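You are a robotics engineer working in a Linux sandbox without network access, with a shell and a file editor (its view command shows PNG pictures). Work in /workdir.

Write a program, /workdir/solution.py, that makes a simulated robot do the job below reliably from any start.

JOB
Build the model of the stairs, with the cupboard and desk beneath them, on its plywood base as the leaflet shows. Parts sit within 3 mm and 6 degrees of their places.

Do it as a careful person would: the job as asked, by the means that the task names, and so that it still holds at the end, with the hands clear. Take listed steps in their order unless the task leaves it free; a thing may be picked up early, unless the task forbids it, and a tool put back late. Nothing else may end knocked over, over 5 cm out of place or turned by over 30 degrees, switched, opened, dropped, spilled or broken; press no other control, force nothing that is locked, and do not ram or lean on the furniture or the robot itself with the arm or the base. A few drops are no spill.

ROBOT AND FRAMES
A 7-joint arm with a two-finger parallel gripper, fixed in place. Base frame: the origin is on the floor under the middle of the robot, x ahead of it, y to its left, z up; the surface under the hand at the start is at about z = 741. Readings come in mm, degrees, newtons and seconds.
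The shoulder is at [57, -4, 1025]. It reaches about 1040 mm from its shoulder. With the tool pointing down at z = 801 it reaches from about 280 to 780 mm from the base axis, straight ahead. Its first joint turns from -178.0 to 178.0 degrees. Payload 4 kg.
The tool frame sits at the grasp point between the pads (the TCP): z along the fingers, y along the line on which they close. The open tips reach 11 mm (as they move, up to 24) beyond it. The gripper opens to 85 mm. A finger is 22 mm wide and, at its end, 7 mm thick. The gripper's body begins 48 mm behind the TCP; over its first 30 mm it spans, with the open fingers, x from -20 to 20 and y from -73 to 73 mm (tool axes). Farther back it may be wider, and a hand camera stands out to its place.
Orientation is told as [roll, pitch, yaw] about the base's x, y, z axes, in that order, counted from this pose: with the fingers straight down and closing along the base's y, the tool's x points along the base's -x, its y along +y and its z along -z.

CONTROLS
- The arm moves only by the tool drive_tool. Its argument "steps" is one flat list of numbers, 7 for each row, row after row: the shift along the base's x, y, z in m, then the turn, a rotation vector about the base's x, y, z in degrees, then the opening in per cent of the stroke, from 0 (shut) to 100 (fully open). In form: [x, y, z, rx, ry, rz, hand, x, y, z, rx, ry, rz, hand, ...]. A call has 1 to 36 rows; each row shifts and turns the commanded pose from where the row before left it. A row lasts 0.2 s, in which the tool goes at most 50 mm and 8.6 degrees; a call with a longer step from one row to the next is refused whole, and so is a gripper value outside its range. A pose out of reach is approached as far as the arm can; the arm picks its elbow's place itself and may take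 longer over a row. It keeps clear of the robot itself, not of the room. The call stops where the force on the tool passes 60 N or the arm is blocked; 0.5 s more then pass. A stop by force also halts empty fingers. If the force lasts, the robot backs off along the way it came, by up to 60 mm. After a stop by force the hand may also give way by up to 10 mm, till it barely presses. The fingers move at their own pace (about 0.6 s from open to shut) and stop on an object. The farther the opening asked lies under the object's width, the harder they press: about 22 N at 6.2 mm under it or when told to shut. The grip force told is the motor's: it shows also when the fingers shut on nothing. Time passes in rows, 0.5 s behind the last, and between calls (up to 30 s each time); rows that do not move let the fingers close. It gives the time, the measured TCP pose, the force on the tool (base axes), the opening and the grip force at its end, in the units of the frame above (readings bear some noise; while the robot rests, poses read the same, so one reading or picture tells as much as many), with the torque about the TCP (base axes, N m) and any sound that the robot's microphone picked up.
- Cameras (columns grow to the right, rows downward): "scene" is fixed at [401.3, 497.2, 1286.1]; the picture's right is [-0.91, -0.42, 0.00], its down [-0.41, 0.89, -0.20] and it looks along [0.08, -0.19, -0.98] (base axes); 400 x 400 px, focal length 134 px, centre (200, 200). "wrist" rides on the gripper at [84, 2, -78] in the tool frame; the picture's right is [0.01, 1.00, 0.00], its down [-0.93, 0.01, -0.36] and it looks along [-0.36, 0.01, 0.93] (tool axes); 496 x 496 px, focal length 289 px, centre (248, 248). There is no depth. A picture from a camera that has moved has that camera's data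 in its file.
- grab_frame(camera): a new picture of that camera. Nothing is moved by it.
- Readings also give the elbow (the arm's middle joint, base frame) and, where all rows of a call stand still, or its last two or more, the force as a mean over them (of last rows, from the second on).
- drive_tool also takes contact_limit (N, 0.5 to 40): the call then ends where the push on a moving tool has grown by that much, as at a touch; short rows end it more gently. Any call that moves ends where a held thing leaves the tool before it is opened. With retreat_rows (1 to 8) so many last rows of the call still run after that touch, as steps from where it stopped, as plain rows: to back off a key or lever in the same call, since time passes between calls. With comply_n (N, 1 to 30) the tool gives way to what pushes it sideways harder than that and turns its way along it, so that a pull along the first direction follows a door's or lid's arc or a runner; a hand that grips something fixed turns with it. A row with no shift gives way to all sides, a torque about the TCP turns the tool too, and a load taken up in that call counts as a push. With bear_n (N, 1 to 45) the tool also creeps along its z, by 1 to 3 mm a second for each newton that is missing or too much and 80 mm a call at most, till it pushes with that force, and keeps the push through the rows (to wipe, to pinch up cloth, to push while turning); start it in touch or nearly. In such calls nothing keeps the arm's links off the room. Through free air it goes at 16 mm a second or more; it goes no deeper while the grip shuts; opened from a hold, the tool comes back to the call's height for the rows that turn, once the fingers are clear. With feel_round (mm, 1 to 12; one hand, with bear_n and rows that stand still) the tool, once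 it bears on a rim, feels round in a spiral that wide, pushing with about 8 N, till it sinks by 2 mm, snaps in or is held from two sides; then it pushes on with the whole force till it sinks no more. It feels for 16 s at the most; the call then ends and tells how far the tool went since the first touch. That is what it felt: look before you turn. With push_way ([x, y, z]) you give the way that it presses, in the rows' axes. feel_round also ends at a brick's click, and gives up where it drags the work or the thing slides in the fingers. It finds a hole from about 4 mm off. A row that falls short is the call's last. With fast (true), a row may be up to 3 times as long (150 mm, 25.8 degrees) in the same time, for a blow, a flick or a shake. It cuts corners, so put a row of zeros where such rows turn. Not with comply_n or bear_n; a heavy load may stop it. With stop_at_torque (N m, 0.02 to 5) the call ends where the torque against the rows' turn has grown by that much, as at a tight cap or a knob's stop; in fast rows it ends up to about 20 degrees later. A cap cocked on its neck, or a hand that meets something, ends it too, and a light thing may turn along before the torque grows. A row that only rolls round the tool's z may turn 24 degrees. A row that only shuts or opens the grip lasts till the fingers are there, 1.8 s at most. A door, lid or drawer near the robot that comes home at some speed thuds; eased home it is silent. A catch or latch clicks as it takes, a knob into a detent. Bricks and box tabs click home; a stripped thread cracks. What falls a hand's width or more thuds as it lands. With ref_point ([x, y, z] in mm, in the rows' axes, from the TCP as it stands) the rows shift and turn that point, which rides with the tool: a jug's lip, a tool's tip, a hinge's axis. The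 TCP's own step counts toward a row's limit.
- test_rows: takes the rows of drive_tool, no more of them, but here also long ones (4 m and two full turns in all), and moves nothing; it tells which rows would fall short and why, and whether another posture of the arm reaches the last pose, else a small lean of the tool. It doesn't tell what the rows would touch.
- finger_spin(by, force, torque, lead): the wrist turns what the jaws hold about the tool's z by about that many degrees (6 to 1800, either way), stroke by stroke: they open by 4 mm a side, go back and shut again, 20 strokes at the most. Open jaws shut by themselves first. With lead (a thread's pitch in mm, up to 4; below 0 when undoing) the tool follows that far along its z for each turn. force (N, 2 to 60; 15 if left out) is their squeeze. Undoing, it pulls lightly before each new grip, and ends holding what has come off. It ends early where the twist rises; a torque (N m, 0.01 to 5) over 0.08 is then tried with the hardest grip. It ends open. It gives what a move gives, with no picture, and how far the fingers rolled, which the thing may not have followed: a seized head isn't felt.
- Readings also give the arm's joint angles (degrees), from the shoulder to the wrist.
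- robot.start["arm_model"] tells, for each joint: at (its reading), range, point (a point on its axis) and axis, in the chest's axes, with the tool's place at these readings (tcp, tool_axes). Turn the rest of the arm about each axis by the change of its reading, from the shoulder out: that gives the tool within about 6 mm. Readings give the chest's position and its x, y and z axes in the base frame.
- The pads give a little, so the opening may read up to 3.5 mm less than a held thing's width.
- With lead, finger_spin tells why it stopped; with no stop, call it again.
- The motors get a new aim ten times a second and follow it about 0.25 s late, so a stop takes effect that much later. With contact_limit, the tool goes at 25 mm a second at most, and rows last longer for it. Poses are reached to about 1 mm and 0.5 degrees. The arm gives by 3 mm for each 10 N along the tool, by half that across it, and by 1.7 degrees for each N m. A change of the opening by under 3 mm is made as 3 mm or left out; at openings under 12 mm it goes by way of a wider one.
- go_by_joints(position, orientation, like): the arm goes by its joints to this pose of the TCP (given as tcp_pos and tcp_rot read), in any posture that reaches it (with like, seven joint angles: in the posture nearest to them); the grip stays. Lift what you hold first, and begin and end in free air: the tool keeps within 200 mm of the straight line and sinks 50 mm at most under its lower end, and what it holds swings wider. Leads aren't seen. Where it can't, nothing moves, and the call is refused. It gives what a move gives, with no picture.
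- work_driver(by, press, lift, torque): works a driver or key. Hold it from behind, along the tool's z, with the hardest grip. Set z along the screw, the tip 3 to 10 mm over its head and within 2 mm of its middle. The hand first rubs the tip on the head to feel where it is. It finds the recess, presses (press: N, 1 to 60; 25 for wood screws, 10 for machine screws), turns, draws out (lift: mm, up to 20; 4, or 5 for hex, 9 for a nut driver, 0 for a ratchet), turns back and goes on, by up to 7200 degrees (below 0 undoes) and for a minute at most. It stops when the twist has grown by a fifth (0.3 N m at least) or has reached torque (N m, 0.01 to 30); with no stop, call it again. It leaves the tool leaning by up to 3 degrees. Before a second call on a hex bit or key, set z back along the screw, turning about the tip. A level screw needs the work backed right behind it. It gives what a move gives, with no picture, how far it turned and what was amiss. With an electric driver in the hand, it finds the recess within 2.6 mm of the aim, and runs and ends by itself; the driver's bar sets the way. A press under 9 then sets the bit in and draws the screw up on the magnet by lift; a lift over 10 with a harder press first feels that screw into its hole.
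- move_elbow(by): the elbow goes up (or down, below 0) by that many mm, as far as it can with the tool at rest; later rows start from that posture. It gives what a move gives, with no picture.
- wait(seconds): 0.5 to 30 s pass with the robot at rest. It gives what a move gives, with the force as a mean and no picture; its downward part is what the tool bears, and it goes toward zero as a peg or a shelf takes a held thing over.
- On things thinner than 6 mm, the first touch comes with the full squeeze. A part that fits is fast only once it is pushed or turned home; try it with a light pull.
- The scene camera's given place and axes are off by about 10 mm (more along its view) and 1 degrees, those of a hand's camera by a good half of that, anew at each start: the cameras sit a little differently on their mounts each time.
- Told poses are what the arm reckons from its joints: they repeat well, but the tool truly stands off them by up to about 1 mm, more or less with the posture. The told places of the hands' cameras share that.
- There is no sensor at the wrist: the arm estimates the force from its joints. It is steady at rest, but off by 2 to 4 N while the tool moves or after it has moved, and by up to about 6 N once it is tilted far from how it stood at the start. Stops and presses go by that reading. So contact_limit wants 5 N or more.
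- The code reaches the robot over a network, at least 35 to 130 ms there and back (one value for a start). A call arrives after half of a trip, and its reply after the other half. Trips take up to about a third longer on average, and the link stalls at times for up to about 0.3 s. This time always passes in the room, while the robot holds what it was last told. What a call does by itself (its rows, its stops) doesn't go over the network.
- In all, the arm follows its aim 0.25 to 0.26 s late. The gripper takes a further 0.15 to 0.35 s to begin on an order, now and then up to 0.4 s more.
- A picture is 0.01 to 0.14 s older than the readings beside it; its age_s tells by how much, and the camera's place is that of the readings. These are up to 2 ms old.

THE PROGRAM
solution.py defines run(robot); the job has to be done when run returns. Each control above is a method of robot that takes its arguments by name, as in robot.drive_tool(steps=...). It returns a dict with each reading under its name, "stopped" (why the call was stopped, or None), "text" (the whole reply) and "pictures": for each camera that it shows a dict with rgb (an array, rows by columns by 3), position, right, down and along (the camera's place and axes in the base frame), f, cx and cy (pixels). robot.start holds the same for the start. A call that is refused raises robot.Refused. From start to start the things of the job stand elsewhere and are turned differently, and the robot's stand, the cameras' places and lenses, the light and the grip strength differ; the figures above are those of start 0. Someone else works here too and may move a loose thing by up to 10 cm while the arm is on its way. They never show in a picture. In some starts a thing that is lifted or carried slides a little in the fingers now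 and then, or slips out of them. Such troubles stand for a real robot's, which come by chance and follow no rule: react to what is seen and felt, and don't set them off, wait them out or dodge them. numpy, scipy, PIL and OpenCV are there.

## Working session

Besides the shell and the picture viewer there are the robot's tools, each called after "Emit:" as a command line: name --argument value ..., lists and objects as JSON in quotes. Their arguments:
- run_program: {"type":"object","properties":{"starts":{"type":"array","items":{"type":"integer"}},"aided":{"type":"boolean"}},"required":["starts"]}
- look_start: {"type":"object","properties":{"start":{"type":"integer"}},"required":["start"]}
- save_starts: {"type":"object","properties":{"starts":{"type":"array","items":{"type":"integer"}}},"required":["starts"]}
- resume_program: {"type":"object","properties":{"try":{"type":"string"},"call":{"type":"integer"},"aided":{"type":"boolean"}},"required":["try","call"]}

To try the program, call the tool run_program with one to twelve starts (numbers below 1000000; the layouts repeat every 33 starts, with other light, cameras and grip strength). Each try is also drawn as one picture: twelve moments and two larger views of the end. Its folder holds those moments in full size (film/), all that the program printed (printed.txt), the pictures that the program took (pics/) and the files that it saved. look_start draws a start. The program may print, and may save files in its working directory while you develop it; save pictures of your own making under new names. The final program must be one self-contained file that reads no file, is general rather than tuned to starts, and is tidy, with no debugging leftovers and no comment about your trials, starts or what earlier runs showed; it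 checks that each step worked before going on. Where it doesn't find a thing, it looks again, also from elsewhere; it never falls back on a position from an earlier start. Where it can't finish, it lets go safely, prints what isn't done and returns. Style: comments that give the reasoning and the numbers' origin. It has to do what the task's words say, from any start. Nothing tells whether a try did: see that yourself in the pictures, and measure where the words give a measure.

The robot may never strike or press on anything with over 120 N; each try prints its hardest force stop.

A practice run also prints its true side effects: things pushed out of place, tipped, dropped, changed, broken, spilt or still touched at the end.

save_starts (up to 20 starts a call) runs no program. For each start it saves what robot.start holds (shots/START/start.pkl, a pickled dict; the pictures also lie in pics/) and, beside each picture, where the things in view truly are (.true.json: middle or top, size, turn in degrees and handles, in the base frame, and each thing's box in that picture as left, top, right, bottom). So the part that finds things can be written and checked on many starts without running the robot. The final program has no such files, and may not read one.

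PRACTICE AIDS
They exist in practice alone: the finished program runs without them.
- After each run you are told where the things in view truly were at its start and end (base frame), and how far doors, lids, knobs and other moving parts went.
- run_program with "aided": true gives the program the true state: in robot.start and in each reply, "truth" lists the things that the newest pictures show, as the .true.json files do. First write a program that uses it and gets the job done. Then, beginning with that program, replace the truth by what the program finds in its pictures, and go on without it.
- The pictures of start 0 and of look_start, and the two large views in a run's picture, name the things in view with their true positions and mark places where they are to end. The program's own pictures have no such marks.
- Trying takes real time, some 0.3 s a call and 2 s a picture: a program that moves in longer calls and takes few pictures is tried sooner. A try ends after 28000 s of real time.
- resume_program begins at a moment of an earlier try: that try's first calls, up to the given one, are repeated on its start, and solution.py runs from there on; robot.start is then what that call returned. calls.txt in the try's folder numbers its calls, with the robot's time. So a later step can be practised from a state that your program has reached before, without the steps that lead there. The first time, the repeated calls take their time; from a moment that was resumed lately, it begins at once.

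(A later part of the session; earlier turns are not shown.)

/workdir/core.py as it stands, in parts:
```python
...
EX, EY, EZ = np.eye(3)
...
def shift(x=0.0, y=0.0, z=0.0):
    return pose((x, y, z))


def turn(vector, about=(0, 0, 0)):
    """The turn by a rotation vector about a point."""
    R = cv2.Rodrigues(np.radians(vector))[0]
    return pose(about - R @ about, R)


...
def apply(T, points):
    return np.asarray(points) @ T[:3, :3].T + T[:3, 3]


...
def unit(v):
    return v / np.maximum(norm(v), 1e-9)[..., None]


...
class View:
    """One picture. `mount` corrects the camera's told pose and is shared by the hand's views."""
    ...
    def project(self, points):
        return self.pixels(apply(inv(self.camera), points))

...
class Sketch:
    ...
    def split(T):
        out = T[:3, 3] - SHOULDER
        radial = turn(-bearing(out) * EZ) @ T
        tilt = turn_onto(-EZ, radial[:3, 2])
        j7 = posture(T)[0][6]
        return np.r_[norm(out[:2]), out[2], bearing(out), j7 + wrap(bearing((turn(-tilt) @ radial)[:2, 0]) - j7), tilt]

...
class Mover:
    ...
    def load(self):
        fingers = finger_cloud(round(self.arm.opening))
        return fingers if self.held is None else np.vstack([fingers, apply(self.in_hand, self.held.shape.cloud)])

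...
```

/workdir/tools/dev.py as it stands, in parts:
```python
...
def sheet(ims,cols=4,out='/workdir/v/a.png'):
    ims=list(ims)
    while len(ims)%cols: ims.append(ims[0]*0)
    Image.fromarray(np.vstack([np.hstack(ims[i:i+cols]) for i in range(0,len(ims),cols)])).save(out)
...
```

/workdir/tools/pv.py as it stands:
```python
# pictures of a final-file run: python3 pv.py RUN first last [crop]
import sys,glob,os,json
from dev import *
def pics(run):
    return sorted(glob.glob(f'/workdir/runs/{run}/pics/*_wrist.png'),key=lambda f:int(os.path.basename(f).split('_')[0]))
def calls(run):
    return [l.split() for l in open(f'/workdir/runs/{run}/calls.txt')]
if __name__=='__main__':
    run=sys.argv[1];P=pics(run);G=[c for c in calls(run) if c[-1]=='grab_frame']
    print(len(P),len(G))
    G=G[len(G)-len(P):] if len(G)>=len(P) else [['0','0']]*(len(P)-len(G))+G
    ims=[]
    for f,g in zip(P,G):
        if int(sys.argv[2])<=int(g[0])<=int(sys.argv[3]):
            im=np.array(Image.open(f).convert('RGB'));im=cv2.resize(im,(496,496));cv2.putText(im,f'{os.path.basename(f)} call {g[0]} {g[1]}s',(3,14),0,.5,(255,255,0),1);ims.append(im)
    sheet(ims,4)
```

```bash
cd /workdir/tools; cut -c1-260 end040.py; cat hr.py; ls ../runs/043_start200 ../runs/043_start200/film
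```

```text
from dev import *
E={30:(-50,"375,496,789 436,424,780 413,451,808 411,449,810 410,517,835 349,465,832 391,477,862 283,543,824 313,569,784 386,421,922 442,416,914 360,452,896 339,538,810 335,482,870 365,508,836 309,513,844"),
31:(-49,"449,394,786 511,323,777 488,350,805 486,348,807 483,416,831 423,363,828 517,316,910 356,440,820 386,466,780 460,320,918 412,436,806 434,350,892 438,406,832 408,380,866 465,376,858 382,410,840"),
32:(-60,"472,293,788 521,212,779 500,241,809 511,308,834 441,267,831 465,306,835 390,355,822 425,375,783 471,217,920 505,237,887 431,286,868 485,272,861 451,251,894 445,341,809 410,321,842 526,203,913"),
120:(-39,"324,472,790 397,413,781 368,433,811 353,500,835 303,437,833 405,407,915 224,502,824 311,482,837 348,401,922 280,507,811 286,451,870 373,432,889 317,426,896 342,457,863 255,476,844 249,532,785"),
133:(-94,"534,-123,778 527,-217,769 527,-182,799 574,-132,824 494,-126,821 535,-107,825 501,-25,812 541,-28,773 489,-184,910 529,-187,877 493,-144,884 532,-147,851 495,-104,858 538,-67,799 498,-64,832 527,-227,903"),
139:(-44,"291,506,780 359,440,771 334,465,799 332,463,801 323,530,826 267,473,823 366,433,905 194,544,814 250,544,801 280,460,886 308,489,853 309,432,912 279,517,827 251,488,860 337,461,879 223,515,834"),
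144:(-92,"521,103,779 519,9,770 520,44,798 517,44,800 561,96,825 481,98,822 519,40,878 484,201,813 518,0,904 480,41,911 522,119,826 481,80,885 521,79,852 482,120,859 524,199,774 483,160,833"),
148:(-53,"389,407,793 446,332,784 425,360,812 423,359,814 425,427,839 361,378,836 355,452,814 298,460,827 379,420,840 396,332,925 330,484,788 347,396,873 427,357,892 371,364,899 452,325,918 323,428,847"),
158:(-46,"336,494,788 402,427,779 375,450,809 369,519,833 311,462,831 269,563,783 380,392,952 324,506,835 296,478,868 297,535,809 352,421,920 380,449,887 268,507,842 352,478,861 324,450,894 408,421,913")}
C=np.array([apply(p.place,p.shape.centre) for p in leaflet_steps()])
for s,(t,x) in E.items():
    P=np.array([list(map(float,p.split(','))) for p in x.split()]);best=[]
    for a in np.arange(t-.6,t+.61,.1):
        Q=apply(turn(a*EZ),C);Q=Q-Q[0]+P[0];k=norm(P[:,None]-Q).argmin(1);d=P-Q[k];d-=d.mean(0);best.append((norm(d).max().round(1),len(set(k))))
    print(s,'worst mm, distinct parts',*min(best))
# close-ups of both handrail ends in the last pictures of final-file runs. args: RUN start:x,y,z,turn (true wall string middle) ...
import sys
from pv import *
ims=[]
for a in sys.argv[2:]:
    s,v=a.split(':');x,y,z,t=map(float,v.split(','));M=shift(x,y,z)@turn(t*EZ)@shift(0,-40,-74)
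    V=[View(dict(json.load(open(f[:-3]+'json')),rgb=np.array(Image.open(f).convert('RGB')))) for f in pics(f'{sys.argv[1]}_start{s}')[-7:]]
    for name,p in (('upper',(98,-40,240)),('lower',(-102,-40,110))):
        P=apply(M,p);ok=[v for v in V if (abs(v.project(P)-248)<215).all() and v.project(P)[1]<300]
        ok.sort(key=lambda v:abs(unit(v.eye-P)[2])+norm(v.eye-P)/600+0.4*abs(unit(v.eye-P)@M[:3,0]))
        v=ok[0];c=v.project(P);h=v.f*32/norm(v.eye-P);k=300/(2*h)
        im=cv2.warpAffine(v.rgb,np.array([[k,0,-(c[0]-h)*k],[0,k,-(c[1]-h)*k]]),(300,300),flags=cv2.INTER_CUBIC)
        im=(255*(im/255.)**0.7).astype(np.uint8);cv2.putText(im,f'{s} {name}',(3,16),0,.55,(255,255,0),1);ims.append(im)
sheet(ims,6)
../runs/043_start200:
calls.txt
film
film.png
pics
printed.txt
solution.py

../runs/043_start200/film:
00_0s.png
01_35s.png
02_76s.png
03_155s.png
04_226s.png
05_321s.png
06_400s.png
07_562s.png
08_773s.png
09_952s.png
10_1122s.png
11_1339s.png
```

```bash
cd /workdir/tools; cmp ../solution.py ../runs/043_start200/solution.py && echo same; cat > end043.py <<'E'
from dev import *
E={200:(-36,"296,549,791 373,494,782 344,515,810 342,513,812 325,578,837 278,513,834 219,606,786 357,456,956 316,535,864 325,479,924 251,582,812 260,526,872 284,559,838 292,503,898 348,511,890 228,549,846"),
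201:(-50,"396,433,788 456,362,779 434,388,807 432,386,809 430,455,834 369,403,831 462,354,913 431,328,953 385,446,835 406,359,921 333,507,783 354,420,869 411,415,861 328,451,843 359,477,809 380,389,895"),
202:(-88,"563,84,784 566,-11,775 565,24,803 563,24,805 604,79,829 524,77,826 562,140,804 526,-21,948 566,-20,908 522,138,838 561,180,778 525,18,916 563,100,830 524,58,890 565,20,882 523,98,864"),
203:(-37,"363,430,790 438,373,781 408,391,811 393,458,835 344,395,833 319,464,811 422,335,954 287,489,785 295,432,844 351,440,837 390,359,922 446,367,915 358,383,896 415,391,889 327,408,870 382,416,863"),
204:(-42,"469,461,777 539,398,768 511,420,798 501,487,822 447,427,820 398,525,772 520,362,941 547,392,902 460,416,883 427,499,798 490,388,909 457,472,824 401,469,831 517,418,876 430,442,857 487,445,850"),
205:(-44,"291,506,780 359,440,771 333,465,799 331,463,801 323,531,826 267,473,823 365,434,905 194,544,814 222,573,775 280,461,886 279,517,827 309,433,912 308,489,853 251,488,860 337,462,879 223,516,834"),
206:(-76,"608,193,787 630,102,778 619,135,808 648,197,833 570,178,830 585,287,782 593,83,952 604,209,834 584,122,920 595,248,808 565,199,868 613,170,860 574,161,894 632,92,912 556,239,842 623,131,886"),
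207:(-46,"431,427,796 497,360,787 470,383,817 464,451,842 407,395,839 420,439,843 335,468,830 364,496,791 391,411,876 448,410,869 447,354,928 475,382,895 419,382,902 392,467,817 363,439,850 504,353,921"),
208:(-58,"515,363,794 565,284,785 544,312,815 552,380,840 484,337,837 464,445,789 431,424,829 486,411,815 515,288,927 528,343,867 451,390,849 507,377,841 494,322,901 570,275,919 473,356,875 549,309,893"),
209:(-57,"476,332,782 527,252,773 508,282,801 505,280,803 513,349,828 445,305,825 532,245,907 498,223,947 467,346,829 477,257,915 488,312,855 433,324,863 510,278,881 455,290,889 424,413,777 411,357,837")}
E
sed -n '/^C=/,$p' end040.py >> end043.py; OMP_NUM_THREADS=1 python3 end043.py
OMP_NUM_THREADS=1 python3 hr.py 043 200:325,578,837,-36 201:430,455,834,-50 202:604,79,829,-88 203:393,458,835,-37 204:501,487,822,-42 205:323,531,826,-44 206:648,197,833,-76 207:464,451,842,-46 208:552,380,840,-58 209:513,349,828,-57
```

```text
same
200 worst mm, distinct parts 1.1 16
201 worst mm, distinct parts 0.9 16
202 worst mm, distinct parts 1.2 16
203 worst mm, distinct parts 1.2 16
204 worst mm, distinct parts 1.0 16
205 worst mm, distinct parts 0.7 16
206 worst mm, distinct parts 0.7 16
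207 worst mm, distinct parts 0.8 16
208 worst mm, distinct parts 0.7 16
209 worst mm, distinct parts 0.8 16
```

View /workdir/v/a.png

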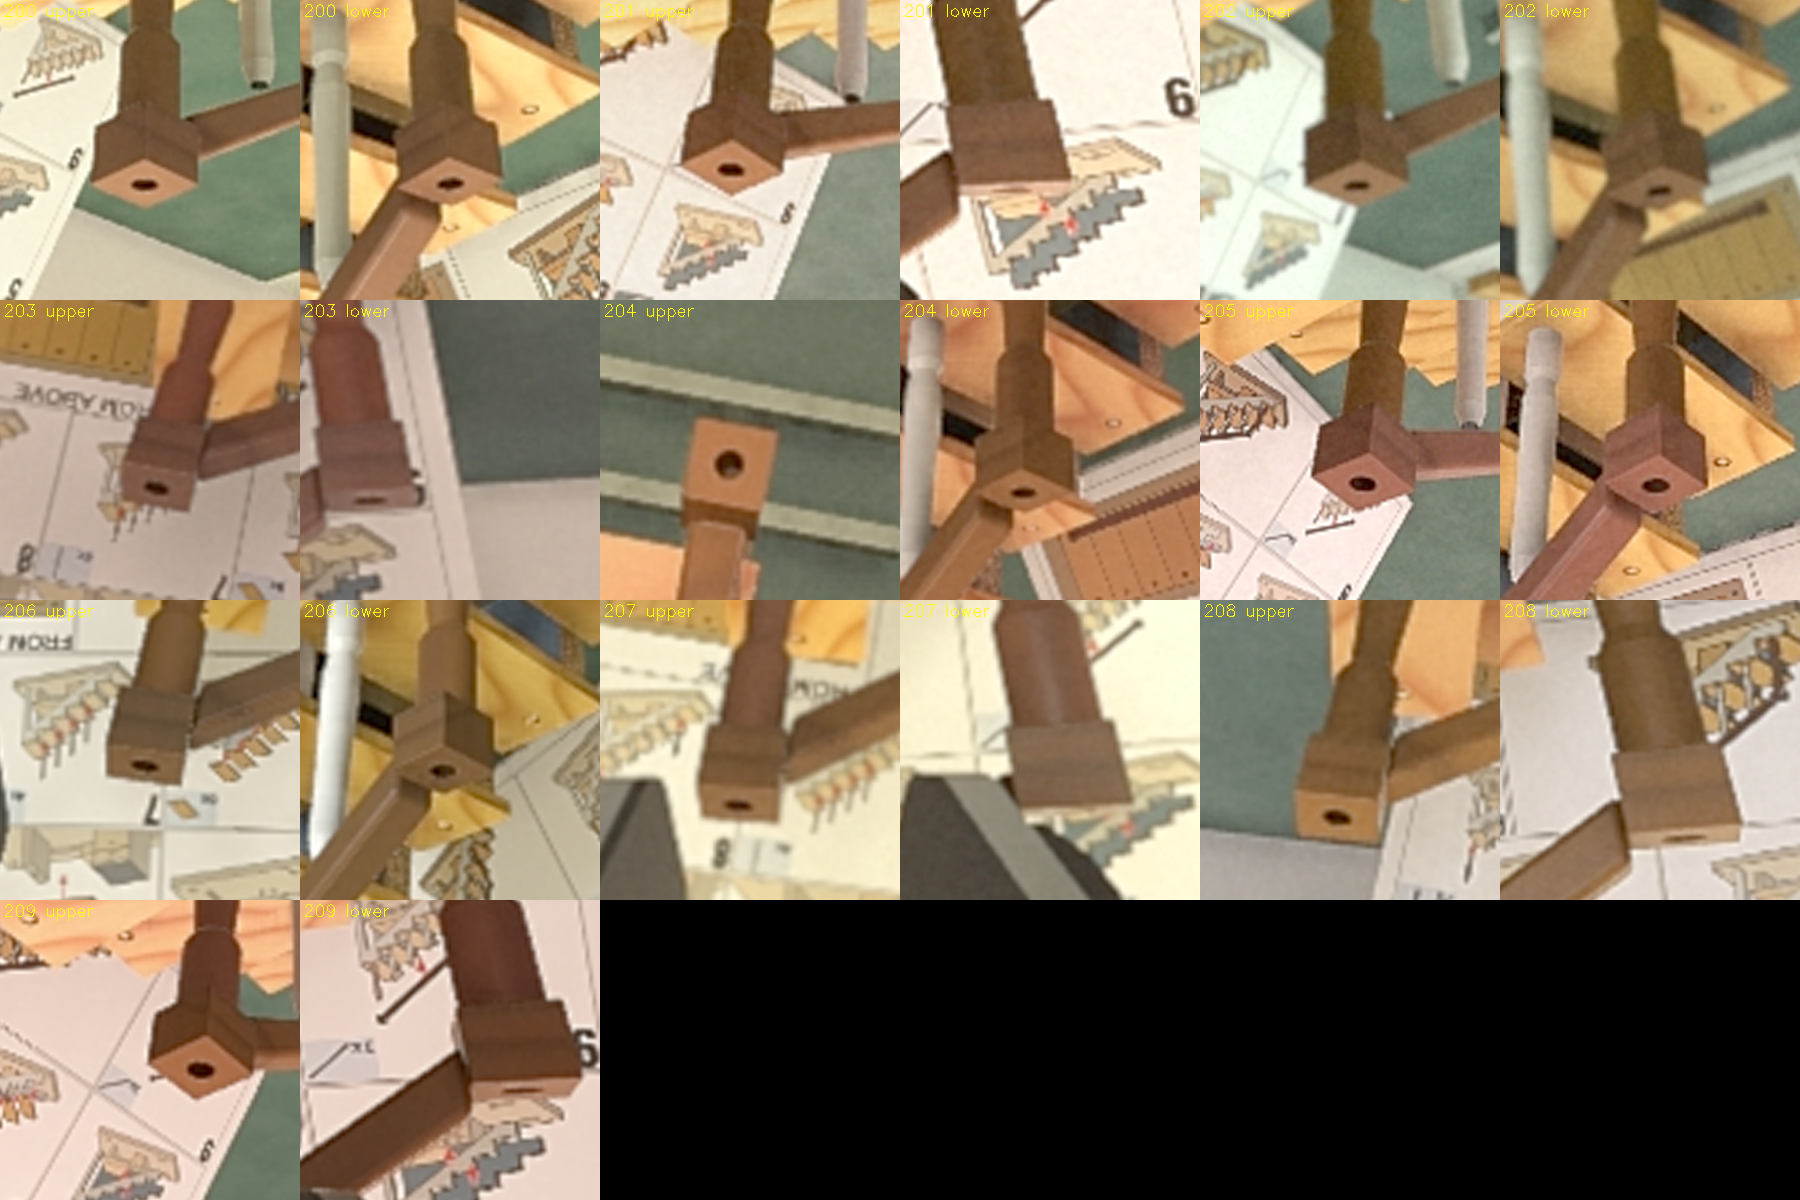

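```bash
cd /workdir/tools; cat > whole.py <<'E'
# whole model and the desk in the last pictures of final-file runs, with the unlisted parts' ideal outlines. args as hr.py
import sys
from pv import *
ims=[]
for a in sys.argv[2:]:
    s,v=a.split(':');x,y,z,t=map(float,v.split(','));M=shift(x,y,z)@turn(t*EZ)@shift(0,-40,-74)
    V=[View(dict(json.load(open(f[:-3]+'json')),rgb=np.array(Image.open(f).convert('RGB')))) for f in pics(f'{sys.argv[1]}_start{s}')[-7:]]
    P=apply(M,(40,-10,70))
    ok=[v for v in V if (abs(v.project(P)-248)<200).all()]
    ok.sort(key=lambda v:unit(v.eye-P)@M[:3,1])
    im=np.ascontiguousarray(cv2.resize(ok[0].rgb,(400,400))[::-1,::-1])
    im=(255*(im/255.)**0.75).astype(np.uint8);cv2.putText(im,s,(3,16),0,.6,(255,255,0),2);ims.append(im)
sheet(ims,5)
E
OMP_NUM_THREADS=1 python3 whole.py 043 200:325,578,837,-36 201:430,455,834,-50 202:604,79,829,-88 203:393,458,835,-37 204:501,487,822,-42 205:323,531,826,-44 206:648,197,833,-76 207:464,451,842,-46 208:552,380,840,-58 209:513,349,828,-57; grep -c -i "thud" ../runs/043_start*/calls.txt; head -3 ../runs/043_start200/calls.txt | cut -c1-200
```

```text
../runs/043_start200/calls.txt:0
../runs/043_start201/calls.txt:0
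../runs/043_start202/calls.txt:0
../runs/043_start203/calls.txt:0
../runs/043_start204/calls.txt:0
../runs/043_start205/calls.txt:0
../runs/043_start206/calls.txt:0
../runs/043_start207/calls.txt:0
../runs/043_start208/calls.txt:0
../runs/043_start209/calls.txt:0
1 0.0 s grab_frame
2 0.1 s grab_frame
3 6.3 s drive_tool
```

View /workdir/v/a.png

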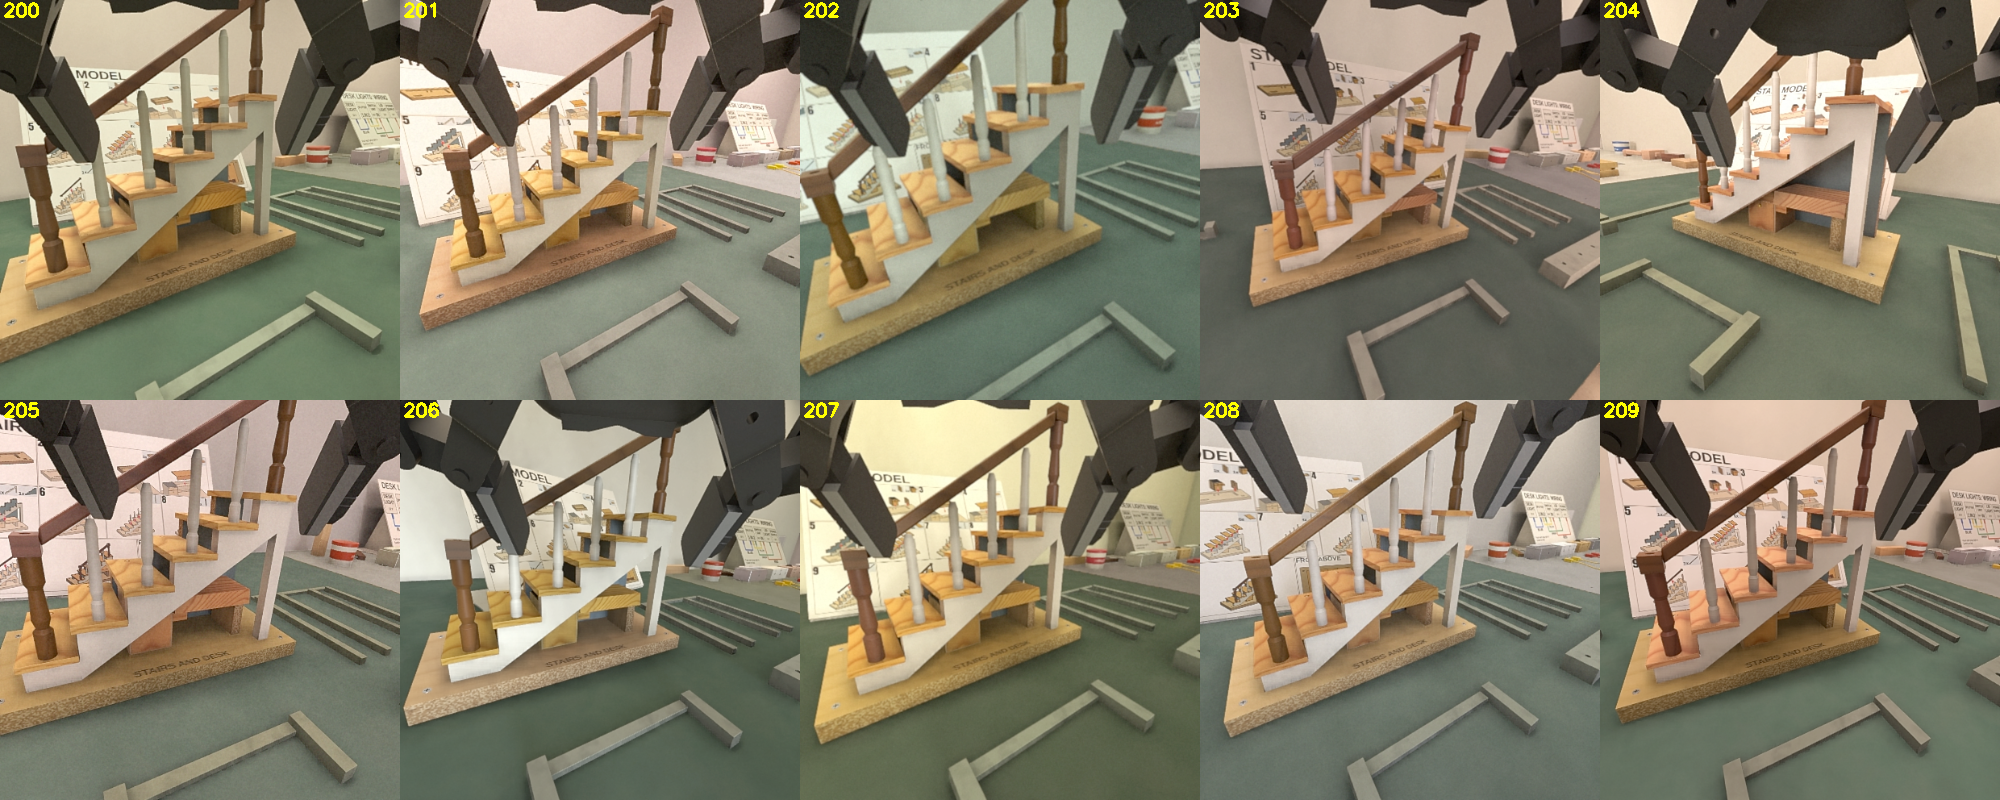

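```bash
cd /workdir; cmp solution.py final_043.py && echo same; rm -rf runs/043_*/pics
```

```text
same
```

Emit:
run_program --starts '[210,211,212,213,214,215,216,217,231,232]'

```text
start 210: the program ran to its end; ended at 1389 s after 624 calls; force stops 0; side effects: none; picture: runs/044_start210/film.png
truly, at the start (base frame, mm): model cupboard middle [650.0, 432.0, 761.0], turned 62.0 degrees; model desk leg middle [338.0, 264.0, 760.0], turned -80.0 degrees; model desk well middle [423.0, 444.0, 740.0], turned 121.0 degrees; model desk lid middle [520.0, 568.0, 736.0], turned -176.0 degrees; wall string middle [509.0, 368.0, 818.0], turned -2.0 degrees; open string middle [508.0, 313.0, 815.0], turned -2.0 degrees; stair tread middle [401.0, -104.0, 744.0], turned -4.0 degrees; newel post middle [332.0, -185.0, 791.0], turned -92.0 degrees; stair tread middle [395.0, -297.0, 744.0], turned -3.0 degrees; baluster middle [335.0, -97.0, 785.0], turned -92.0 degrees; stair tread middle [495.0, -132.0, 746.0], turned -7.0 degrees; baluster middle [331.0, -225.0, 785.0], turned -92.0 degrees; stair tread middle [493.0, -256.0, 746.0], turned -9.0 degrees; baluster middle [330.0, -265.0, 785.0], turned -92.0 degrees; stair tread middle [585.0, -146.0, 746.0], turned -6.0 degrees; baluster middle [329.0, -305.0, 785.0], turned -92.0 degrees
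truly, at the end (base frame, mm): model cupboard middle [521.0, 104.0, 779.0], turned -92.0 degrees; model desk leg middle [519.0, 9.0, 770.0], turned -92.0 degrees; model desk well middle [519.0, 44.0, 798.0], turned 89.0 degrees; model desk lid middle [517.0, 44.0, 800.0], turned -91.0 degrees; wall string middle [561.0, 96.0, 825.0], turned -92.0 degrees; open string middle [481.0, 99.0, 822.0], turned -92.0 degrees; stair tread middle [518.0, 0.0, 904.0], turned -92.0 degrees; newel post middle [484.0, 201.0, 813.0], turned -1.0 degrees; stair tread middle [519.0, 40.0, 878.0], turned -92.0 degrees; baluster middle [479.0, 41.0, 911.0], turned -47.0 degrees; stair tread middle [522.0, 120.0, 826.0], turned -92.0 degrees; baluster middle [481.0, 81.0, 885.0], turned -32.0 degrees; stair tread middle [521.0, 80.0, 852.0], turned -92.0 degrees; baluster middle [482.0, 121.0, 859.0], turned -47.0 degrees; stair tread middle [523.0, 160.0, 800.0], turned -92.0 degrees; baluster middle [483.0, 161.0, 833.0], turned -47.0 degrees
Trouble: the desk leg slipped out of the fingers.
Trouble: the desk lid slipped out of the fingers.
Trouble: the tread is not where it was.
All parts are seen in their places.

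start 211: the program ran to its end; ended at 1011 s after 501 calls; force stops 0; side effects: none; picture: runs/044_start211/film.png
truly, at the start (base frame, mm): model cupboard middle [300.0, 464.0, 772.0], turned -108.0 degrees; model desk leg middle [321.0, 250.0, 771.0], turned -68.0 degrees; model desk well middle [511.0, 424.0, 751.0], turned 38.0 degrees; model desk lid middle [482.0, 537.0, 747.0], turned 0.0 degrees; wall string middle [484.0, 340.0, 829.0], turned 5.0 degrees; open string middle [489.0, 286.0, 826.0], turned 5.0 degrees; stair tread middle [462.0, -163.0, 757.0], turned 8.0 degrees; newel post middle [367.0, -142.0, 803.0], turned -85.0 degrees; stair tread middle [488.0, -331.0, 757.0], turned 11.0 degrees; baluster middle [375.0, -230.0, 797.0], turned -85.0 degrees; stair tread middle [549.0, -166.0, 757.0], turned 0.0 degrees; baluster middle [379.0, -270.0, 797.0], turned -85.0 degrees; stair tread middle [550.0, -306.0, 757.0], turned 4.0 degrees; baluster middle [371.0, -188.0, 797.0], turned -85.0 degrees; stair tread middle [690.0, -121.0, 747.0], turned 3.0 degrees; baluster middle [382.0, -309.0, 797.0], turned -85.0 degrees
truly, at the end (base frame, mm): model cupboard middle [528.0, 80.0, 790.0], turned -85.0 degrees; model desk leg middle [537.0, -15.0, 781.0], turned -85.0 degrees; model desk lid middle [530.0, 20.0, 811.0], turned -85.0 degrees; wall string middle [569.0, 77.0, 836.0], turned -85.0 degrees; open string middle [489.0, 69.0, 833.0], turned -85.0 degrees; stair tread middle [519.0, 175.0, 785.0], turned -85.0 degrees; newel post middle [479.0, 171.0, 825.0], turned 5.0 degrees; stair tread middle [537.0, -25.0, 915.0], turned -85.0 degrees; baluster middle [487.0, 91.0, 871.0], turned -40.0 degrees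; stair tread middle [534.0, 15.0, 889.0], turned -85.0 degrees; baluster middle [483.0, 131.0, 845.0], turned -40.0 degrees; stair tread middle [530.0, 55.0, 863.0], turned -85.0 degrees; baluster middle [490.0, 51.0, 897.0], turned -39.0 degrees; stair tread middle [523.0, 134.0, 811.0], turned -85.0 degrees; baluster middle [494.0, 11.0, 923.0], turned -25.0 degrees; stair tread middle [527.0, 95.0, 837.0], turned -85.0 degrees
All parts are seen in their places.

start 212: the program ran to its end; ended at 1725 s after 702 calls; force stops 0; side effects: none; picture: runs/044_start212/film.png
truly, at the start (base frame, mm): model cupboard middle [191.0, 812.0, 760.0], turned 100.0 degrees; model desk leg middle [210.0, 459.0, 759.0], turned -81.0 degrees; model desk well middle [86.0, 755.0, 739.0], turned 14.0 degrees; model desk lid middle [12.0, 569.0, 744.0], turned 100.0 degrees; wall string middle [211.0, 573.0, 817.0], turned -133.0 degrees; open string middle [156.0, 603.0, 811.0], turned -126.0 degrees; stair tread middle [485.0, 212.0, 745.0], turned 35.0 degrees; newel post middle [527.0, 58.0, 790.0], turned -43.0 degrees; stair tread middle [600.0, 94.0, 745.0], turned 48.0 degrees; baluster middle [469.0, 112.0, 784.0], turned -43.0 degrees; stair tread middle [526.0, 268.0, 745.0], turned 47.0 degrees; baluster middle [438.0, 141.0, 784.0], turned -43.0 degrees; stair tread middle [630.0, 163.0, 745.0], turned 40.0 degrees; stair tread middle [606.0, 334.0, 745.0], turned 41.0 degrees; baluster middle [498.0, 85.0, 784.0], turned -43.0 degrees; stair tread middle [686.0, 242.0, 745.0], turned 38.0 degrees
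truly, at the end (base frame, mm): model cupboard middle [378.0, 445.0, 778.0], turned -42.0 degrees; model desk leg middle [447.0, 380.0, 769.0], turned -43.0 degrees; model desk well middle [421.0, 404.0, 797.0], turned -43.0 degrees; model desk lid middle [420.0, 402.0, 799.0], turned -43.0 degrees; wall string middle [409.0, 470.0, 824.0], turned -43.0 degrees; open string middle [355.0, 411.0, 821.0], turned -43.0 degrees; stair tread middle [307.0, 510.0, 773.0], turned -43.0 degrees; newel post middle [426.0, 345.0, 942.0], turned 2.0 degrees; stair tread middle [424.0, 401.0, 877.0], turned -43.0 degrees; baluster middle [310.0, 454.0, 832.0], turned -13.0 degrees; stair tread middle [366.0, 456.0, 825.0], turned -43.0 degrees; baluster middle [339.0, 426.0, 858.0], turned -13.0 degrees; stair tread middle [453.0, 374.0, 903.0], turned 137.0 degrees; baluster middle [368.0, 399.0, 884.0], turned -21.0 degrees; stair tread middle [395.0, 428.0, 851.0], turned 137.0 degrees; baluster middle [397.0, 372.0, 910.0], turned 17.0 degrees
Trouble: the desk lid slipped out of the fingers.
Trouble: the wall string slipped out of the fingers.
Trouble: the tread slipped out of the fingers.
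Trouble: the tread slipped out of the fingers.
All parts are seen in their places.

start 213: the program ran to its end; ended at 1278 s after 576 calls; force stops 0; side effects: none; picture: runs/044_start213/film.png
truly, at the start (base frame, mm): model cupboard middle [142.0, 652.0, 761.0], turned -148.0 degrees; model desk leg middle [191.0, 429.0, 760.0], turned -38.0 degrees; model desk well middle [292.0, 784.0, 740.0], turned 115.0 degrees; model desk lid middle [157.0, 840.0, 736.0], turned 5.0 degrees; wall string middle [250.0, 560.0, 818.0], turned -129.0 degrees; open string middle [207.0, 595.0, 815.0], turned -129.0 degrees; stair tread middle [543.0, 233.0, 746.0], turned 52.0 degrees; newel post middle [567.0, 91.0, 791.0], turned -39.0 degrees; stair tread middle [654.0, 113.0, 746.0], turned 67.0 degrees; baluster middle [536.0, 117.0, 785.0], turned -39.0 degrees; stair tread middle [606.0, 297.0, 746.0], turned 50.0 degrees; baluster middle [468.0, 173.0, 785.0], turned -39.0 degrees; stair tread middle [701.0, 171.0, 746.0], turned 53.0 degrees; baluster middle [504.0, 143.0, 785.0], turned -39.0 degrees; stair tread middle [601.0, 443.0, 736.0], turned 44.0 degrees; baluster middle [629.0, 40.0, 785.0], turned -39.0 degrees
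truly, at the end (base frame, mm): model cupboard middle [423.0, 442.0, 779.0], turned -39.0 degrees; model desk leg middle [497.0, 383.0, 770.0], turned -39.0 degrees; model desk lid middle [468.0, 403.0, 800.0], turned -39.0 degrees; wall string middle [454.0, 469.0, 825.0], turned -39.0 degrees; open string middle [403.0, 408.0, 822.0], turned -39.0 degrees; stair tread middle [381.0, 478.0, 800.0], turned -39.0 degrees; newel post middle [479.0, 346.0, 943.0], turned 5.0 degrees; stair tread middle [350.0, 504.0, 774.0], turned -40.0 degrees; baluster middle [448.0, 371.0, 911.0], turned 17.0 degrees; stair tread middle [443.0, 427.0, 852.0], turned -39.0 degrees; baluster middle [356.0, 447.0, 833.0], turned -9.0 degrees; stair tread middle [412.0, 452.0, 826.0], turned -39.0 degrees; baluster middle [386.0, 421.0, 859.0], turned -6.0 degrees; stair tread middle [505.0, 376.0, 904.0], turned -39.0 degrees; baluster middle [417.0, 396.0, 885.0], turned 20.0 degrees; stair tread middle [473.0, 401.0, 878.0], turned -39.0 degrees
Trouble: the tread slipped out of the fingers.
All parts are seen in their places.

start 214: the program ran to its end; ended at 2409 s after 864 calls; force stops 0; side effects: none; picture: runs/044_start214/film.png
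truly, at the start (base frame, mm): model cupboard middle [377.0, 794.0, 775.0], turned -130.0 degrees; model desk leg middle [124.0, 420.0, 774.0], turned -57.0 degrees; model desk well middle [186.0, 697.0, 754.0], turned 91.0 degrees; model desk lid middle [75.0, 486.0, 750.0], turned 56.0 degrees; wall string middle [247.0, 561.0, 832.0], turned -143.0 degrees; open string middle [209.0, 616.0, 829.0], turned -149.0 degrees; stair tread middle [478.0, 176.0, 760.0], turned 29.0 degrees; newel post middle [370.0, 134.0, 805.0], turned -53.0 degrees; stair tread middle [531.0, 63.0, 760.0], turned 41.0 degrees; baluster middle [424.0, 64.0, 799.0], turned -53.0 degrees; stair tread middle [535.0, 214.0, 760.0], turned 35.0 degrees; stair tread middle [613.0, 96.0, 760.0], turned 37.0 degrees; baluster middle [398.0, 98.0, 799.0], turned -53.0 degrees; stair tread middle [593.0, 246.0, 760.0], turned 27.0 degrees; stair tread middle [673.0, 135.0, 760.0], turned 37.0 degrees; newel post middle [448.0, 32.0, 805.0], turned -53.0 degrees
truly, at the end (base frame, mm): model desk well middle [425.0, 360.0, 812.0], turned 127.0 degrees; model desk lid middle [541.0, 400.0, 755.0], turned 115.0 degrees; wall string middle [425.0, 426.0, 839.0], turned -53.0 degrees; open string middle [361.0, 378.0, 836.0], turned -53.0 degrees; stair tread middle [380.0, 420.0, 840.0], turned -53.0 degrees; newel post middle [300.0, 459.0, 827.0], turned 21.0 degrees; stair tread middle [403.0, 388.0, 866.0], turned -53.0 degrees; baluster middle [396.0, 332.0, 925.0], turned 7.0 degrees; stair tread middle [331.0, 484.0, 788.0], turned -53.0 degrees; baluster middle [348.0, 396.0, 873.0], turned 7.0 degrees; stair tread middle [428.0, 356.0, 892.0], turned -53.0 degrees; stair tread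 middle [355.0, 452.0, 814.0], turned -53.0 degrees; baluster middle [324.0, 428.0, 847.0], turned -8.0 degrees; stair tread middle [452.0, 324.0, 918.0], turned -53.0 degrees; newel post middle [421.0, 300.0, 957.0], turned -23.0 degrees; handrail middle [360.0, 380.0, 943.0], turned -53.0 degrees
Trouble: the cupboard is not where it was.
Trouble: the desk lid slipped out of the fingers.
Trouble: the desk lid has turned in the fingers.
Trouble: the handrail lies a little otherwise than it seemed to.
Trouble: the desk lid lies where the hand cannot take it.
Stopped: the desk lid could not be fitted.
Not done; still to be fitted: desk lid.

start 215: the program ran to its end; ended at 1241 s after 575 calls; force stops 0; side effects: none; picture: runs/044_start215/film.png
truly, at the start (base frame, mm): model cupboard middle [153.0, 744.0, 777.0], turned -8.0 degrees; model desk leg middle [217.0, 447.0, 776.0], turned -24.0 degrees; model desk well middle [241.0, 811.0, 756.0], turned 151.0 degrees; model desk lid middle [83.0, 672.0, 751.0], turned -54.0 degrees; wall string middle [303.0, 602.0, 834.0], turned -134.0 degrees; open string middle [257.0, 622.0, 828.0], turned -128.0 degrees; stair tread middle [559.0, 223.0, 760.0], turned 42.0 degrees; newel post middle [491.0, 199.0, 807.0], turned -44.0 degrees; stair tread middle [668.0, 136.0, 762.0], turned 51.0 degrees; baluster middle [554.0, 138.0, 801.0], turned -44.0 degrees; stair tread middle [625.0, 299.0, 762.0], turned 55.0 degrees; baluster middle [583.0, 110.0, 801.0], turned -44.0 degrees; stair tread middle [713.0, 185.0, 762.0], turned 51.0 degrees; baluster middle [524.0, 167.0, 801.0], turned -44.0 degrees; stair tread middle [682.0, 370.0, 762.0], turned 63.0 degrees; baluster middle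 [612.0, 82.0, 801.0], turned -44.0 degrees
truly, at the end (base frame, mm): model cupboard middle [467.0, 471.0, 795.0], turned -43.0 degrees; model desk leg middle [535.0, 406.0, 786.0], turned -44.0 degrees; model desk lid middle [508.0, 428.0, 816.0], turned -44.0 degrees; open string middle [444.0, 438.0, 838.0], turned -44.0 degrees; stair tread middle [513.0, 427.0, 894.0], turned -44.0 degrees; newel post middle [515.0, 370.0, 959.0], turned -29.0 degrees; stair tread middle [398.0, 538.0, 790.0], turned -44.0 degrees; baluster middle [399.0, 481.0, 849.0], turned -13.0 degrees; stair tread middle [456.0, 482.0, 842.0], turned -44.0 degrees; baluster middle [428.0, 454.0, 875.0], turned -13.0 degrees; stair tread middle [427.0, 510.0, 816.0], turned -44.0 degrees; baluster middle [457.0, 426.0, 901.0], turned 1.0 degrees; stair tread middle [485.0, 455.0, 868.0], turned 137.0 degrees; baluster middle [486.0, 398.0, 927.0], turned 16.0 degrees; stair tread middle [543.0, 399.0, 920.0], turned 136.0 degrees; newel post middle [370.0, 509.0, 829.0], turned 62.0 degrees
Trouble: the desk well is not where it was.
All parts are seen in their places.

start 216: the program ran to its end; ended at 1205 s after 545 calls; force stops 0; side effects: none; picture: runs/044_start216/film.png
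truly, at the start (base frame, mm): model cupboard middle [123.0, 871.0, 775.0], turned 166.0 degrees; model desk leg middle [-12.0, 464.0, 774.0], turned -37.0 degrees; model desk well middle [20.0, 791.0, 754.0], turned -120.0 degrees; model desk lid middle [-51.0, 692.0, 750.0], turned -171.0 degrees; wall string middle [45.0, 654.0, 832.0], turned 48.0 degrees; open string middle [86.0, 617.0, 829.0], turned 48.0 degrees; stair tread middle [379.0, 270.0, 760.0], turned 48.0 degrees; stair tread middle [466.0, 176.0, 760.0], turned 39.0 degrees; stair tread middle [408.0, 325.0, 760.0], turned 46.0 degrees; baluster middle [324.0, 191.0, 800.0], turned -42.0 degrees; stair tread middle [516.0, 241.0, 760.0], turned 61.0 degrees; stair tread middle [485.0, 371.0, 760.0], turned 56.0 degrees; baluster middle [290.0, 222.0, 800.0], turned -42.0 degrees; stair tread middle [645.0, 355.0, 750.0], turned 33.0 degrees; handrail middle [133.0, 361.0, 765.0], turned -63.0 degrees
truly, at the end (base frame, mm): model cupboard middle [255.0, 493.0, 793.0], turned -42.0 degrees; model desk leg middle [326.0, 431.0, 784.0], turned 138.0 degrees; model desk lid middle [297.0, 452.0, 814.0], turned -42.0 degrees; wall string middle [286.0, 519.0, 839.0], turned -42.0 degrees; open string middle [233.0, 460.0, 836.0], turned -42.0 degrees; stair tread middle [243.0, 504.0, 840.0], turned -41.0 degrees; newel post middle [306.0, 395.0, 958.0], turned -12.0 degrees; stair tread middle [183.0, 558.0, 788.0], turned -42.0 degrees; baluster middle [187.0, 501.0, 848.0], turned -26.0 degrees; stair tread middle [273.0, 478.0, 866.0], turned -42.0 degrees; baluster middle [217.0, 474.0, 874.0], turned -27.0 degrees; stair tread middle [302.0, 451.0, 892.0], turned -42.0 degrees; baluster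 middle [246.0, 448.0, 900.0], turned 18.0 degrees; stair tread middle [333.0, 425.0, 918.0], turned -42.0 degrees; baluster middle [276.0, 421.0, 926.0], turned -41.0 degrees; stair tread middle [213.0, 531.0, 814.0], turned -42.0 degrees
All parts are seen in their places.

start 217: the program ran to its end; ended at 1448 s after 624 calls; force stops 0; side effects: none; picture: runs/044_start217/film.png
truly, at the start (base frame, mm): model cupboard middle [219.0, 758.0, 768.0], turned 49.0 degrees; model desk leg middle [251.0, 445.0, 767.0], turned -47.0 degrees; model desk well middle [299.0, 718.0, 747.0], turned 60.0 degrees; model desk lid middle [97.0, 646.0, 743.0], turned 68.0 degrees; wall string middle [284.0, 622.0, 822.0], turned 34.0 degrees; open string middle [361.0, 595.0, 819.0], turned 54.0 degrees; stair tread middle [557.0, 235.0, 750.0], turned 54.0 degrees; newel post middle [604.0, 87.0, 798.0], turned -46.0 degrees; stair tread middle [686.0, 137.0, 753.0], turned 30.0 degrees; baluster middle [576.0, 116.0, 792.0], turned -46.0 degrees; stair tread middle [660.0, 265.0, 753.0], turned 51.0 degrees; baluster middle [515.0, 179.0, 792.0], turned -46.0 degrees; stair tread middle [762.0, 166.0, 753.0], turned 49.0 degrees; baluster middle [632.0, 58.0, 792.0], turned -46.0 degrees; stair tread middle [703.0, 329.0, 753.0], turned 43.0 degrees; baluster middle [659.0, 30.0, 792.0], turned -46.0 degrees
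truly, at the end (base frame, mm): model cupboard middle [501.0, 452.0, 786.0], turned -45.0 degrees; model desk leg middle [566.0, 385.0, 777.0], turned -46.0 degrees; model desk lid middle [540.0, 408.0, 807.0], turned -46.0 degrees; wall string middle [534.0, 476.0, 832.0], turned -46.0 degrees; open string middle [476.0, 420.0, 829.0], turned -46.0 degrees; stair tread middle [546.0, 406.0, 885.0], turned -46.0 degrees; newel post middle [545.0, 350.0, 950.0], turned -16.0 degrees; stair tread middle [462.0, 492.0, 807.0], turned -46.0 degrees; baluster middle [517.0, 378.0, 918.0], turned 14.0 degrees; stair tread middle [434.0, 521.0, 781.0], turned -46.0 degrees; baluster middle [489.0, 407.0, 892.0], turned -24.0 degrees; stair tread middle [490.0, 464.0, 833.0], turned -46.0 degrees; baluster middle [461.0, 436.0, 866.0], turned 14.0 degrees; stair tread middle [518.0, 435.0, 859.0], turned -46.0 degrees; baluster middle [433.0, 464.0, 840.0], turned -1.0 degrees; stair tread middle [573.0, 378.0, 911.0], turned 134.0 degrees
Trouble: the desk lid slipped out of the fingers.
Trouble: the tread does not sit in its place.
Trouble: the handrail slipped out of the fingers.
All parts are seen in their places.

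start 231: the program ran to its end; ended at 1316 s after 618 calls; force stops 0; side effects: none; picture: runs/044_start231/film.png
truly, at the start (base frame, mm): model cupboard middle [616.0, 556.0, 769.0], turned -145.0 degrees; model desk leg middle [241.0, 399.0, 768.0], turned -101.0 degrees; model desk well middle [337.0, 642.0, 748.0], turned 43.0 degrees; model desk lid middle [199.0, 604.0, 751.0], turned -174.0 degrees; wall string middle [417.0, 438.0, 824.0], turned -159.0 degrees; open string middle [391.0, 521.0, 820.0], turned -161.0 degrees; stair tread middle [441.0, 13.0, 754.0], turned 1.0 degrees; newel post middle [356.0, 18.0, 799.0], turned -77.0 degrees; stair tread middle [468.0, -158.0, 754.0], turned 13.0 degrees; baluster middle [366.0, -27.0, 793.0], turned -77.0 degrees; stair tread middle [517.0, 19.0, 754.0], turned -5.0 degrees; baluster middle [384.0, -107.0, 793.0], turned -77.0 degrees; stair tread middle [542.0, -120.0, 754.0], turned 20.0 degrees; baluster middle [393.0, -146.0, 793.0], turned -77.0 degrees; stair tread middle [603.0, 46.0, 754.0], turned 9.0 degrees; baluster middle [375.0, -68.0, 793.0], turned -77.0 degrees
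truly, at the end (base frame, mm): model cupboard middle [487.0, 257.0, 787.0], turned -77.0 degrees; model desk leg middle [508.0, 166.0, 778.0], turned 103.0 degrees; model desk well middle [501.0, 200.0, 806.0], turned 103.0 degrees; model desk lid middle [498.0, 199.0, 808.0], turned -77.0 degrees; wall string middle [528.0, 260.0, 832.0], turned -78.0 degrees; open string middle [450.0, 243.0, 830.0], turned -78.0 degrees; stair tread middle [484.0, 273.0, 834.0], turned -78.0 degrees; newel post middle [471.0, 147.0, 951.0], turned -63.0 degrees; stair tread middle [510.0, 156.0, 912.0], turned 103.0 degrees; baluster middle [462.0, 186.0, 919.0], turned -33.0 degrees; stair tread middle [475.0, 312.0, 808.0], turned -78.0 degrees; baluster middle [445.0, 264.0, 867.0], turned -47.0 degrees; stair tread middle [501.0, 195.0, 886.0], turned -77.0 degrees; baluster middle [436.0, 303.0, 841.0], turned -18.0 degrees; stair tread middle [492.0, 233.0, 860.0], turned -77.0 degrees; baluster middle [453.0, 225.0, 893.0], turned -54.0 degrees
Trouble: the cupboard slipped out of the fingers.
Trouble: the desk lid lies a little otherwise than it seemed to.
Trouble: the desk lid slipped out of the fingers.
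Trouble: the tread slipped out of the fingers.
Trouble: the baluster slipped out of the fingers.
All parts are seen in their places.

start 232: the program ran to its end; ended at 1251 s after 590 calls; force stops 0; side effects: none; picture: runs/044_start232/film.png
truly, at the start (base frame, mm): model cupboard middle [798.0, 181.0, 760.0], turned -21.0 degrees; model desk leg middle [441.0, 30.0, 759.0], turned -127.0 degrees; model desk well middle [459.0, 264.0, 739.0], turned -28.0 degrees; model desk lid middle [659.0, 195.0, 735.0], turned -4.0 degrees; wall string middle [533.0, 141.0, 817.0], turned -4.0 degrees; open string middle [529.0, 86.0, 814.0], turned -4.0 degrees; stair tread middle [409.0, -347.0, 745.0], turned -21.0 degrees; newel post middle [339.0, -316.0, 790.0], turned -94.0 degrees; stair tread middle [405.0, -484.0, 745.0], turned -12.0 degrees; stair tread middle [493.0, -351.0, 745.0], turned 0.0 degrees; stair tread middle [492.0, -474.0, 745.0], turned 14.0 degrees; stair tread middle [563.0, -372.0, 745.0], turned 0.0 degrees; stair tread middle [574.0, -489.0, 745.0], turned 6.0 degrees; handrail middle [367.0, -117.0, 750.0], turned -127.0 degrees
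truly, at the end (base frame, mm): model cupboard middle [534.0, -124.0, 778.0], turned -94.0 degrees; model desk leg middle [527.0, -218.0, 769.0], turned -94.0 degrees; model desk lid middle [526.0, -182.0, 799.0], turned -94.0 degrees; wall string middle [573.0, -133.0, 824.0], turned -94.0 degrees; open string middle [494.0, -127.0, 821.0], turned -94.0 degrees; stair tread middle [535.0, -108.0, 825.0], turned -94.0 degrees; newel post middle [501.0, -25.0, 812.0], turned 22.0 degrees; stair tread middle [541.0, -28.0, 773.0], turned -94.0 degrees; baluster middle [492.0, -145.0, 884.0], turned -37.0 degrees; stair tread middle [529.0, -188.0, 877.0], turned -95.0 degrees; baluster middle [495.0, -105.0, 858.0], turned -35.0 degrees; stair tread middle [532.0, -148.0, 851.0], turned -95.0 degrees; baluster middle [498.0, -65.0, 832.0], turned -35.0 degrees; stair tread middle [538.0, -68.0, 799.0], turned -94.0 degrees; baluster middle [490.0, -184.0, 910.0], turned 175.0 degrees; stair tread middle [526.0, -227.0, 903.0], turned -94.0 degrees
Trouble: the baluster slipped out of the fingers.
Trouble: the tread does not lie where the post has to go.
All parts are seen in their places.
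```

```bash
cd /workdir/tools; cat > end044.py <<'E'
from dev import *
E={210:(-92,"521,104,779 519,9,770 519,44,798 517,44,800 561,96,825 481,99,822 518,0,904 484,201,813 519,40,878 479,41,911 522,120,826 481,81,885 521,80,852 482,121,859 523,160,800 483,161,833"),
211:(-85,"528,80,790 537,-15,781 530,20,811 569,77,836 489,69,833 519,175,785 479,171,825 537,-25,915 487,91,871 534,15,889 483,131,845 530,55,863 490,51,897 523,134,811 494,11,923 527,95,837"),
212:(-43,"378,445,778 447,380,769 421,404,797 420,402,799 409,470,824 355,411,821 307,510,773 426,345,942 424,401,877 310,454,832 366,456,825 339,426,858 453,374,903 368,399,884 395,428,851 397,372,910"),
213:(-39,"423,442,779 497,383,770 468,403,800 454,469,825 403,408,822 381,478,800 479,346,943 350,504,774 448,371,911 443,427,852 356,447,833 412,452,826 386,421,859 505,376,904 417,396,885 473,401,878"),
215:(-44,"467,471,795 535,406,786 508,428,816 444,438,838 513,427,894 515,370,959 398,538,790 399,481,849 456,482,842 428,454,875 427,510,816 457,426,901 485,455,868 486,398,927 543,399,920 370,509,829"),
216:(-42,"255,493,793 326,431,784 297,452,814 286,519,839 233,460,836 243,504,840 306,395,958 183,558,788 187,501,848 273,478,866 217,474,874 302,451,892 246,448,900 333,425,918 276,421,926 213,531,814"),
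217:(-46,"501,452,786 566,385,777 540,408,807 534,476,832 476,420,829 546,406,885 545,350,950 462,492,807 517,378,918 434,521,781 489,407,892 490,464,833 461,436,866 518,435,859 433,464,840 573,378,911"),
231:(-77.5,"487,257,787 508,166,778 501,200,806 498,199,808 528,260,832 450,243,830 484,273,834 471,147,951 510,156,912 462,186,919 475,312,808 445,264,867 501,195,886 436,303,841 492,233,860 453,225,893"),
232:(-94,"534,-124,778 527,-218,769 526,-182,799 573,-133,824 494,-127,821 535,-108,825 501,-25,812 541,-28,773 492,-145,884 529,-188,877 495,-105,858 532,-148,851 498,-65,832 538,-68,799 490,-184,910 526,-227,903")}
E
sed -i 's/ 526,-227,903")}/ 526,-227,903")}/' end044.py; sed -n '/^C=/,$p' end040.py >> end044.py; OMP_NUM_THREADS=1 python3 end044.py
OMP_NUM_THREADS=1 python3 hr.py 044 210:561,96,825,-92 211:569,77,836,-85 212:409,470,824,-43 213:454,469,825,-39 215:499,496,841,-44 216:286,519,839,-42 217:534,476,832,-46 231:528,260,832,-77.5 232:573,-133,824,-94; cat pv.py
```

```text
210 worst mm, distinct parts 0.9 16
211 worst mm, distinct parts 1.1 16
212 worst mm, distinct parts 1.1 16
213 worst mm, distinct parts 1.0 16
215 worst mm, distinct parts 0.7 16
216 worst mm, distinct parts 0.8 16
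217 worst mm, distinct parts 1.0 16
231 worst mm, distinct parts 1.1 16
232 worst mm, distinct parts 1.1 16
# pictures of a final-file run: python3 pv.py RUN first last [crop]
import sys,glob,os,json
from dev import *
def pics(run):
    return sorted(glob.glob(f'/workdir/runs/{run}/pics/*_wrist.png'),key=lambda f:int(os.path.basename(f).split('_')[0]))
def calls(run):
    return [l.split() for l in open(f'/workdir/runs/{run}/calls.txt')]
if __name__=='__main__':
    run=sys.argv[1];P=pics(run);G=[c for c in calls(run) if c[-1]=='grab_frame']
    print(len(P),len(G))
    G=G[len(G)-len(P):] if len(G)>=len(P) else [['0','0']]*(len(P)-len(G))+G
    ims=[]
    for f,g in zip(P,G):
        if int(sys.argv[2])<=int(g[0])<=int(sys.argv[3]):
            im=np.array(Image.open(f).convert('RGB'));im=cv2.resize(im,(496,496));cv2.putText(im,f'{os.path.basename(f)} call {g[0]} {g[1]}s',(3,14),0,.5,(255,255,0),1);ims.append(im)
    sheet(ims,4)
```

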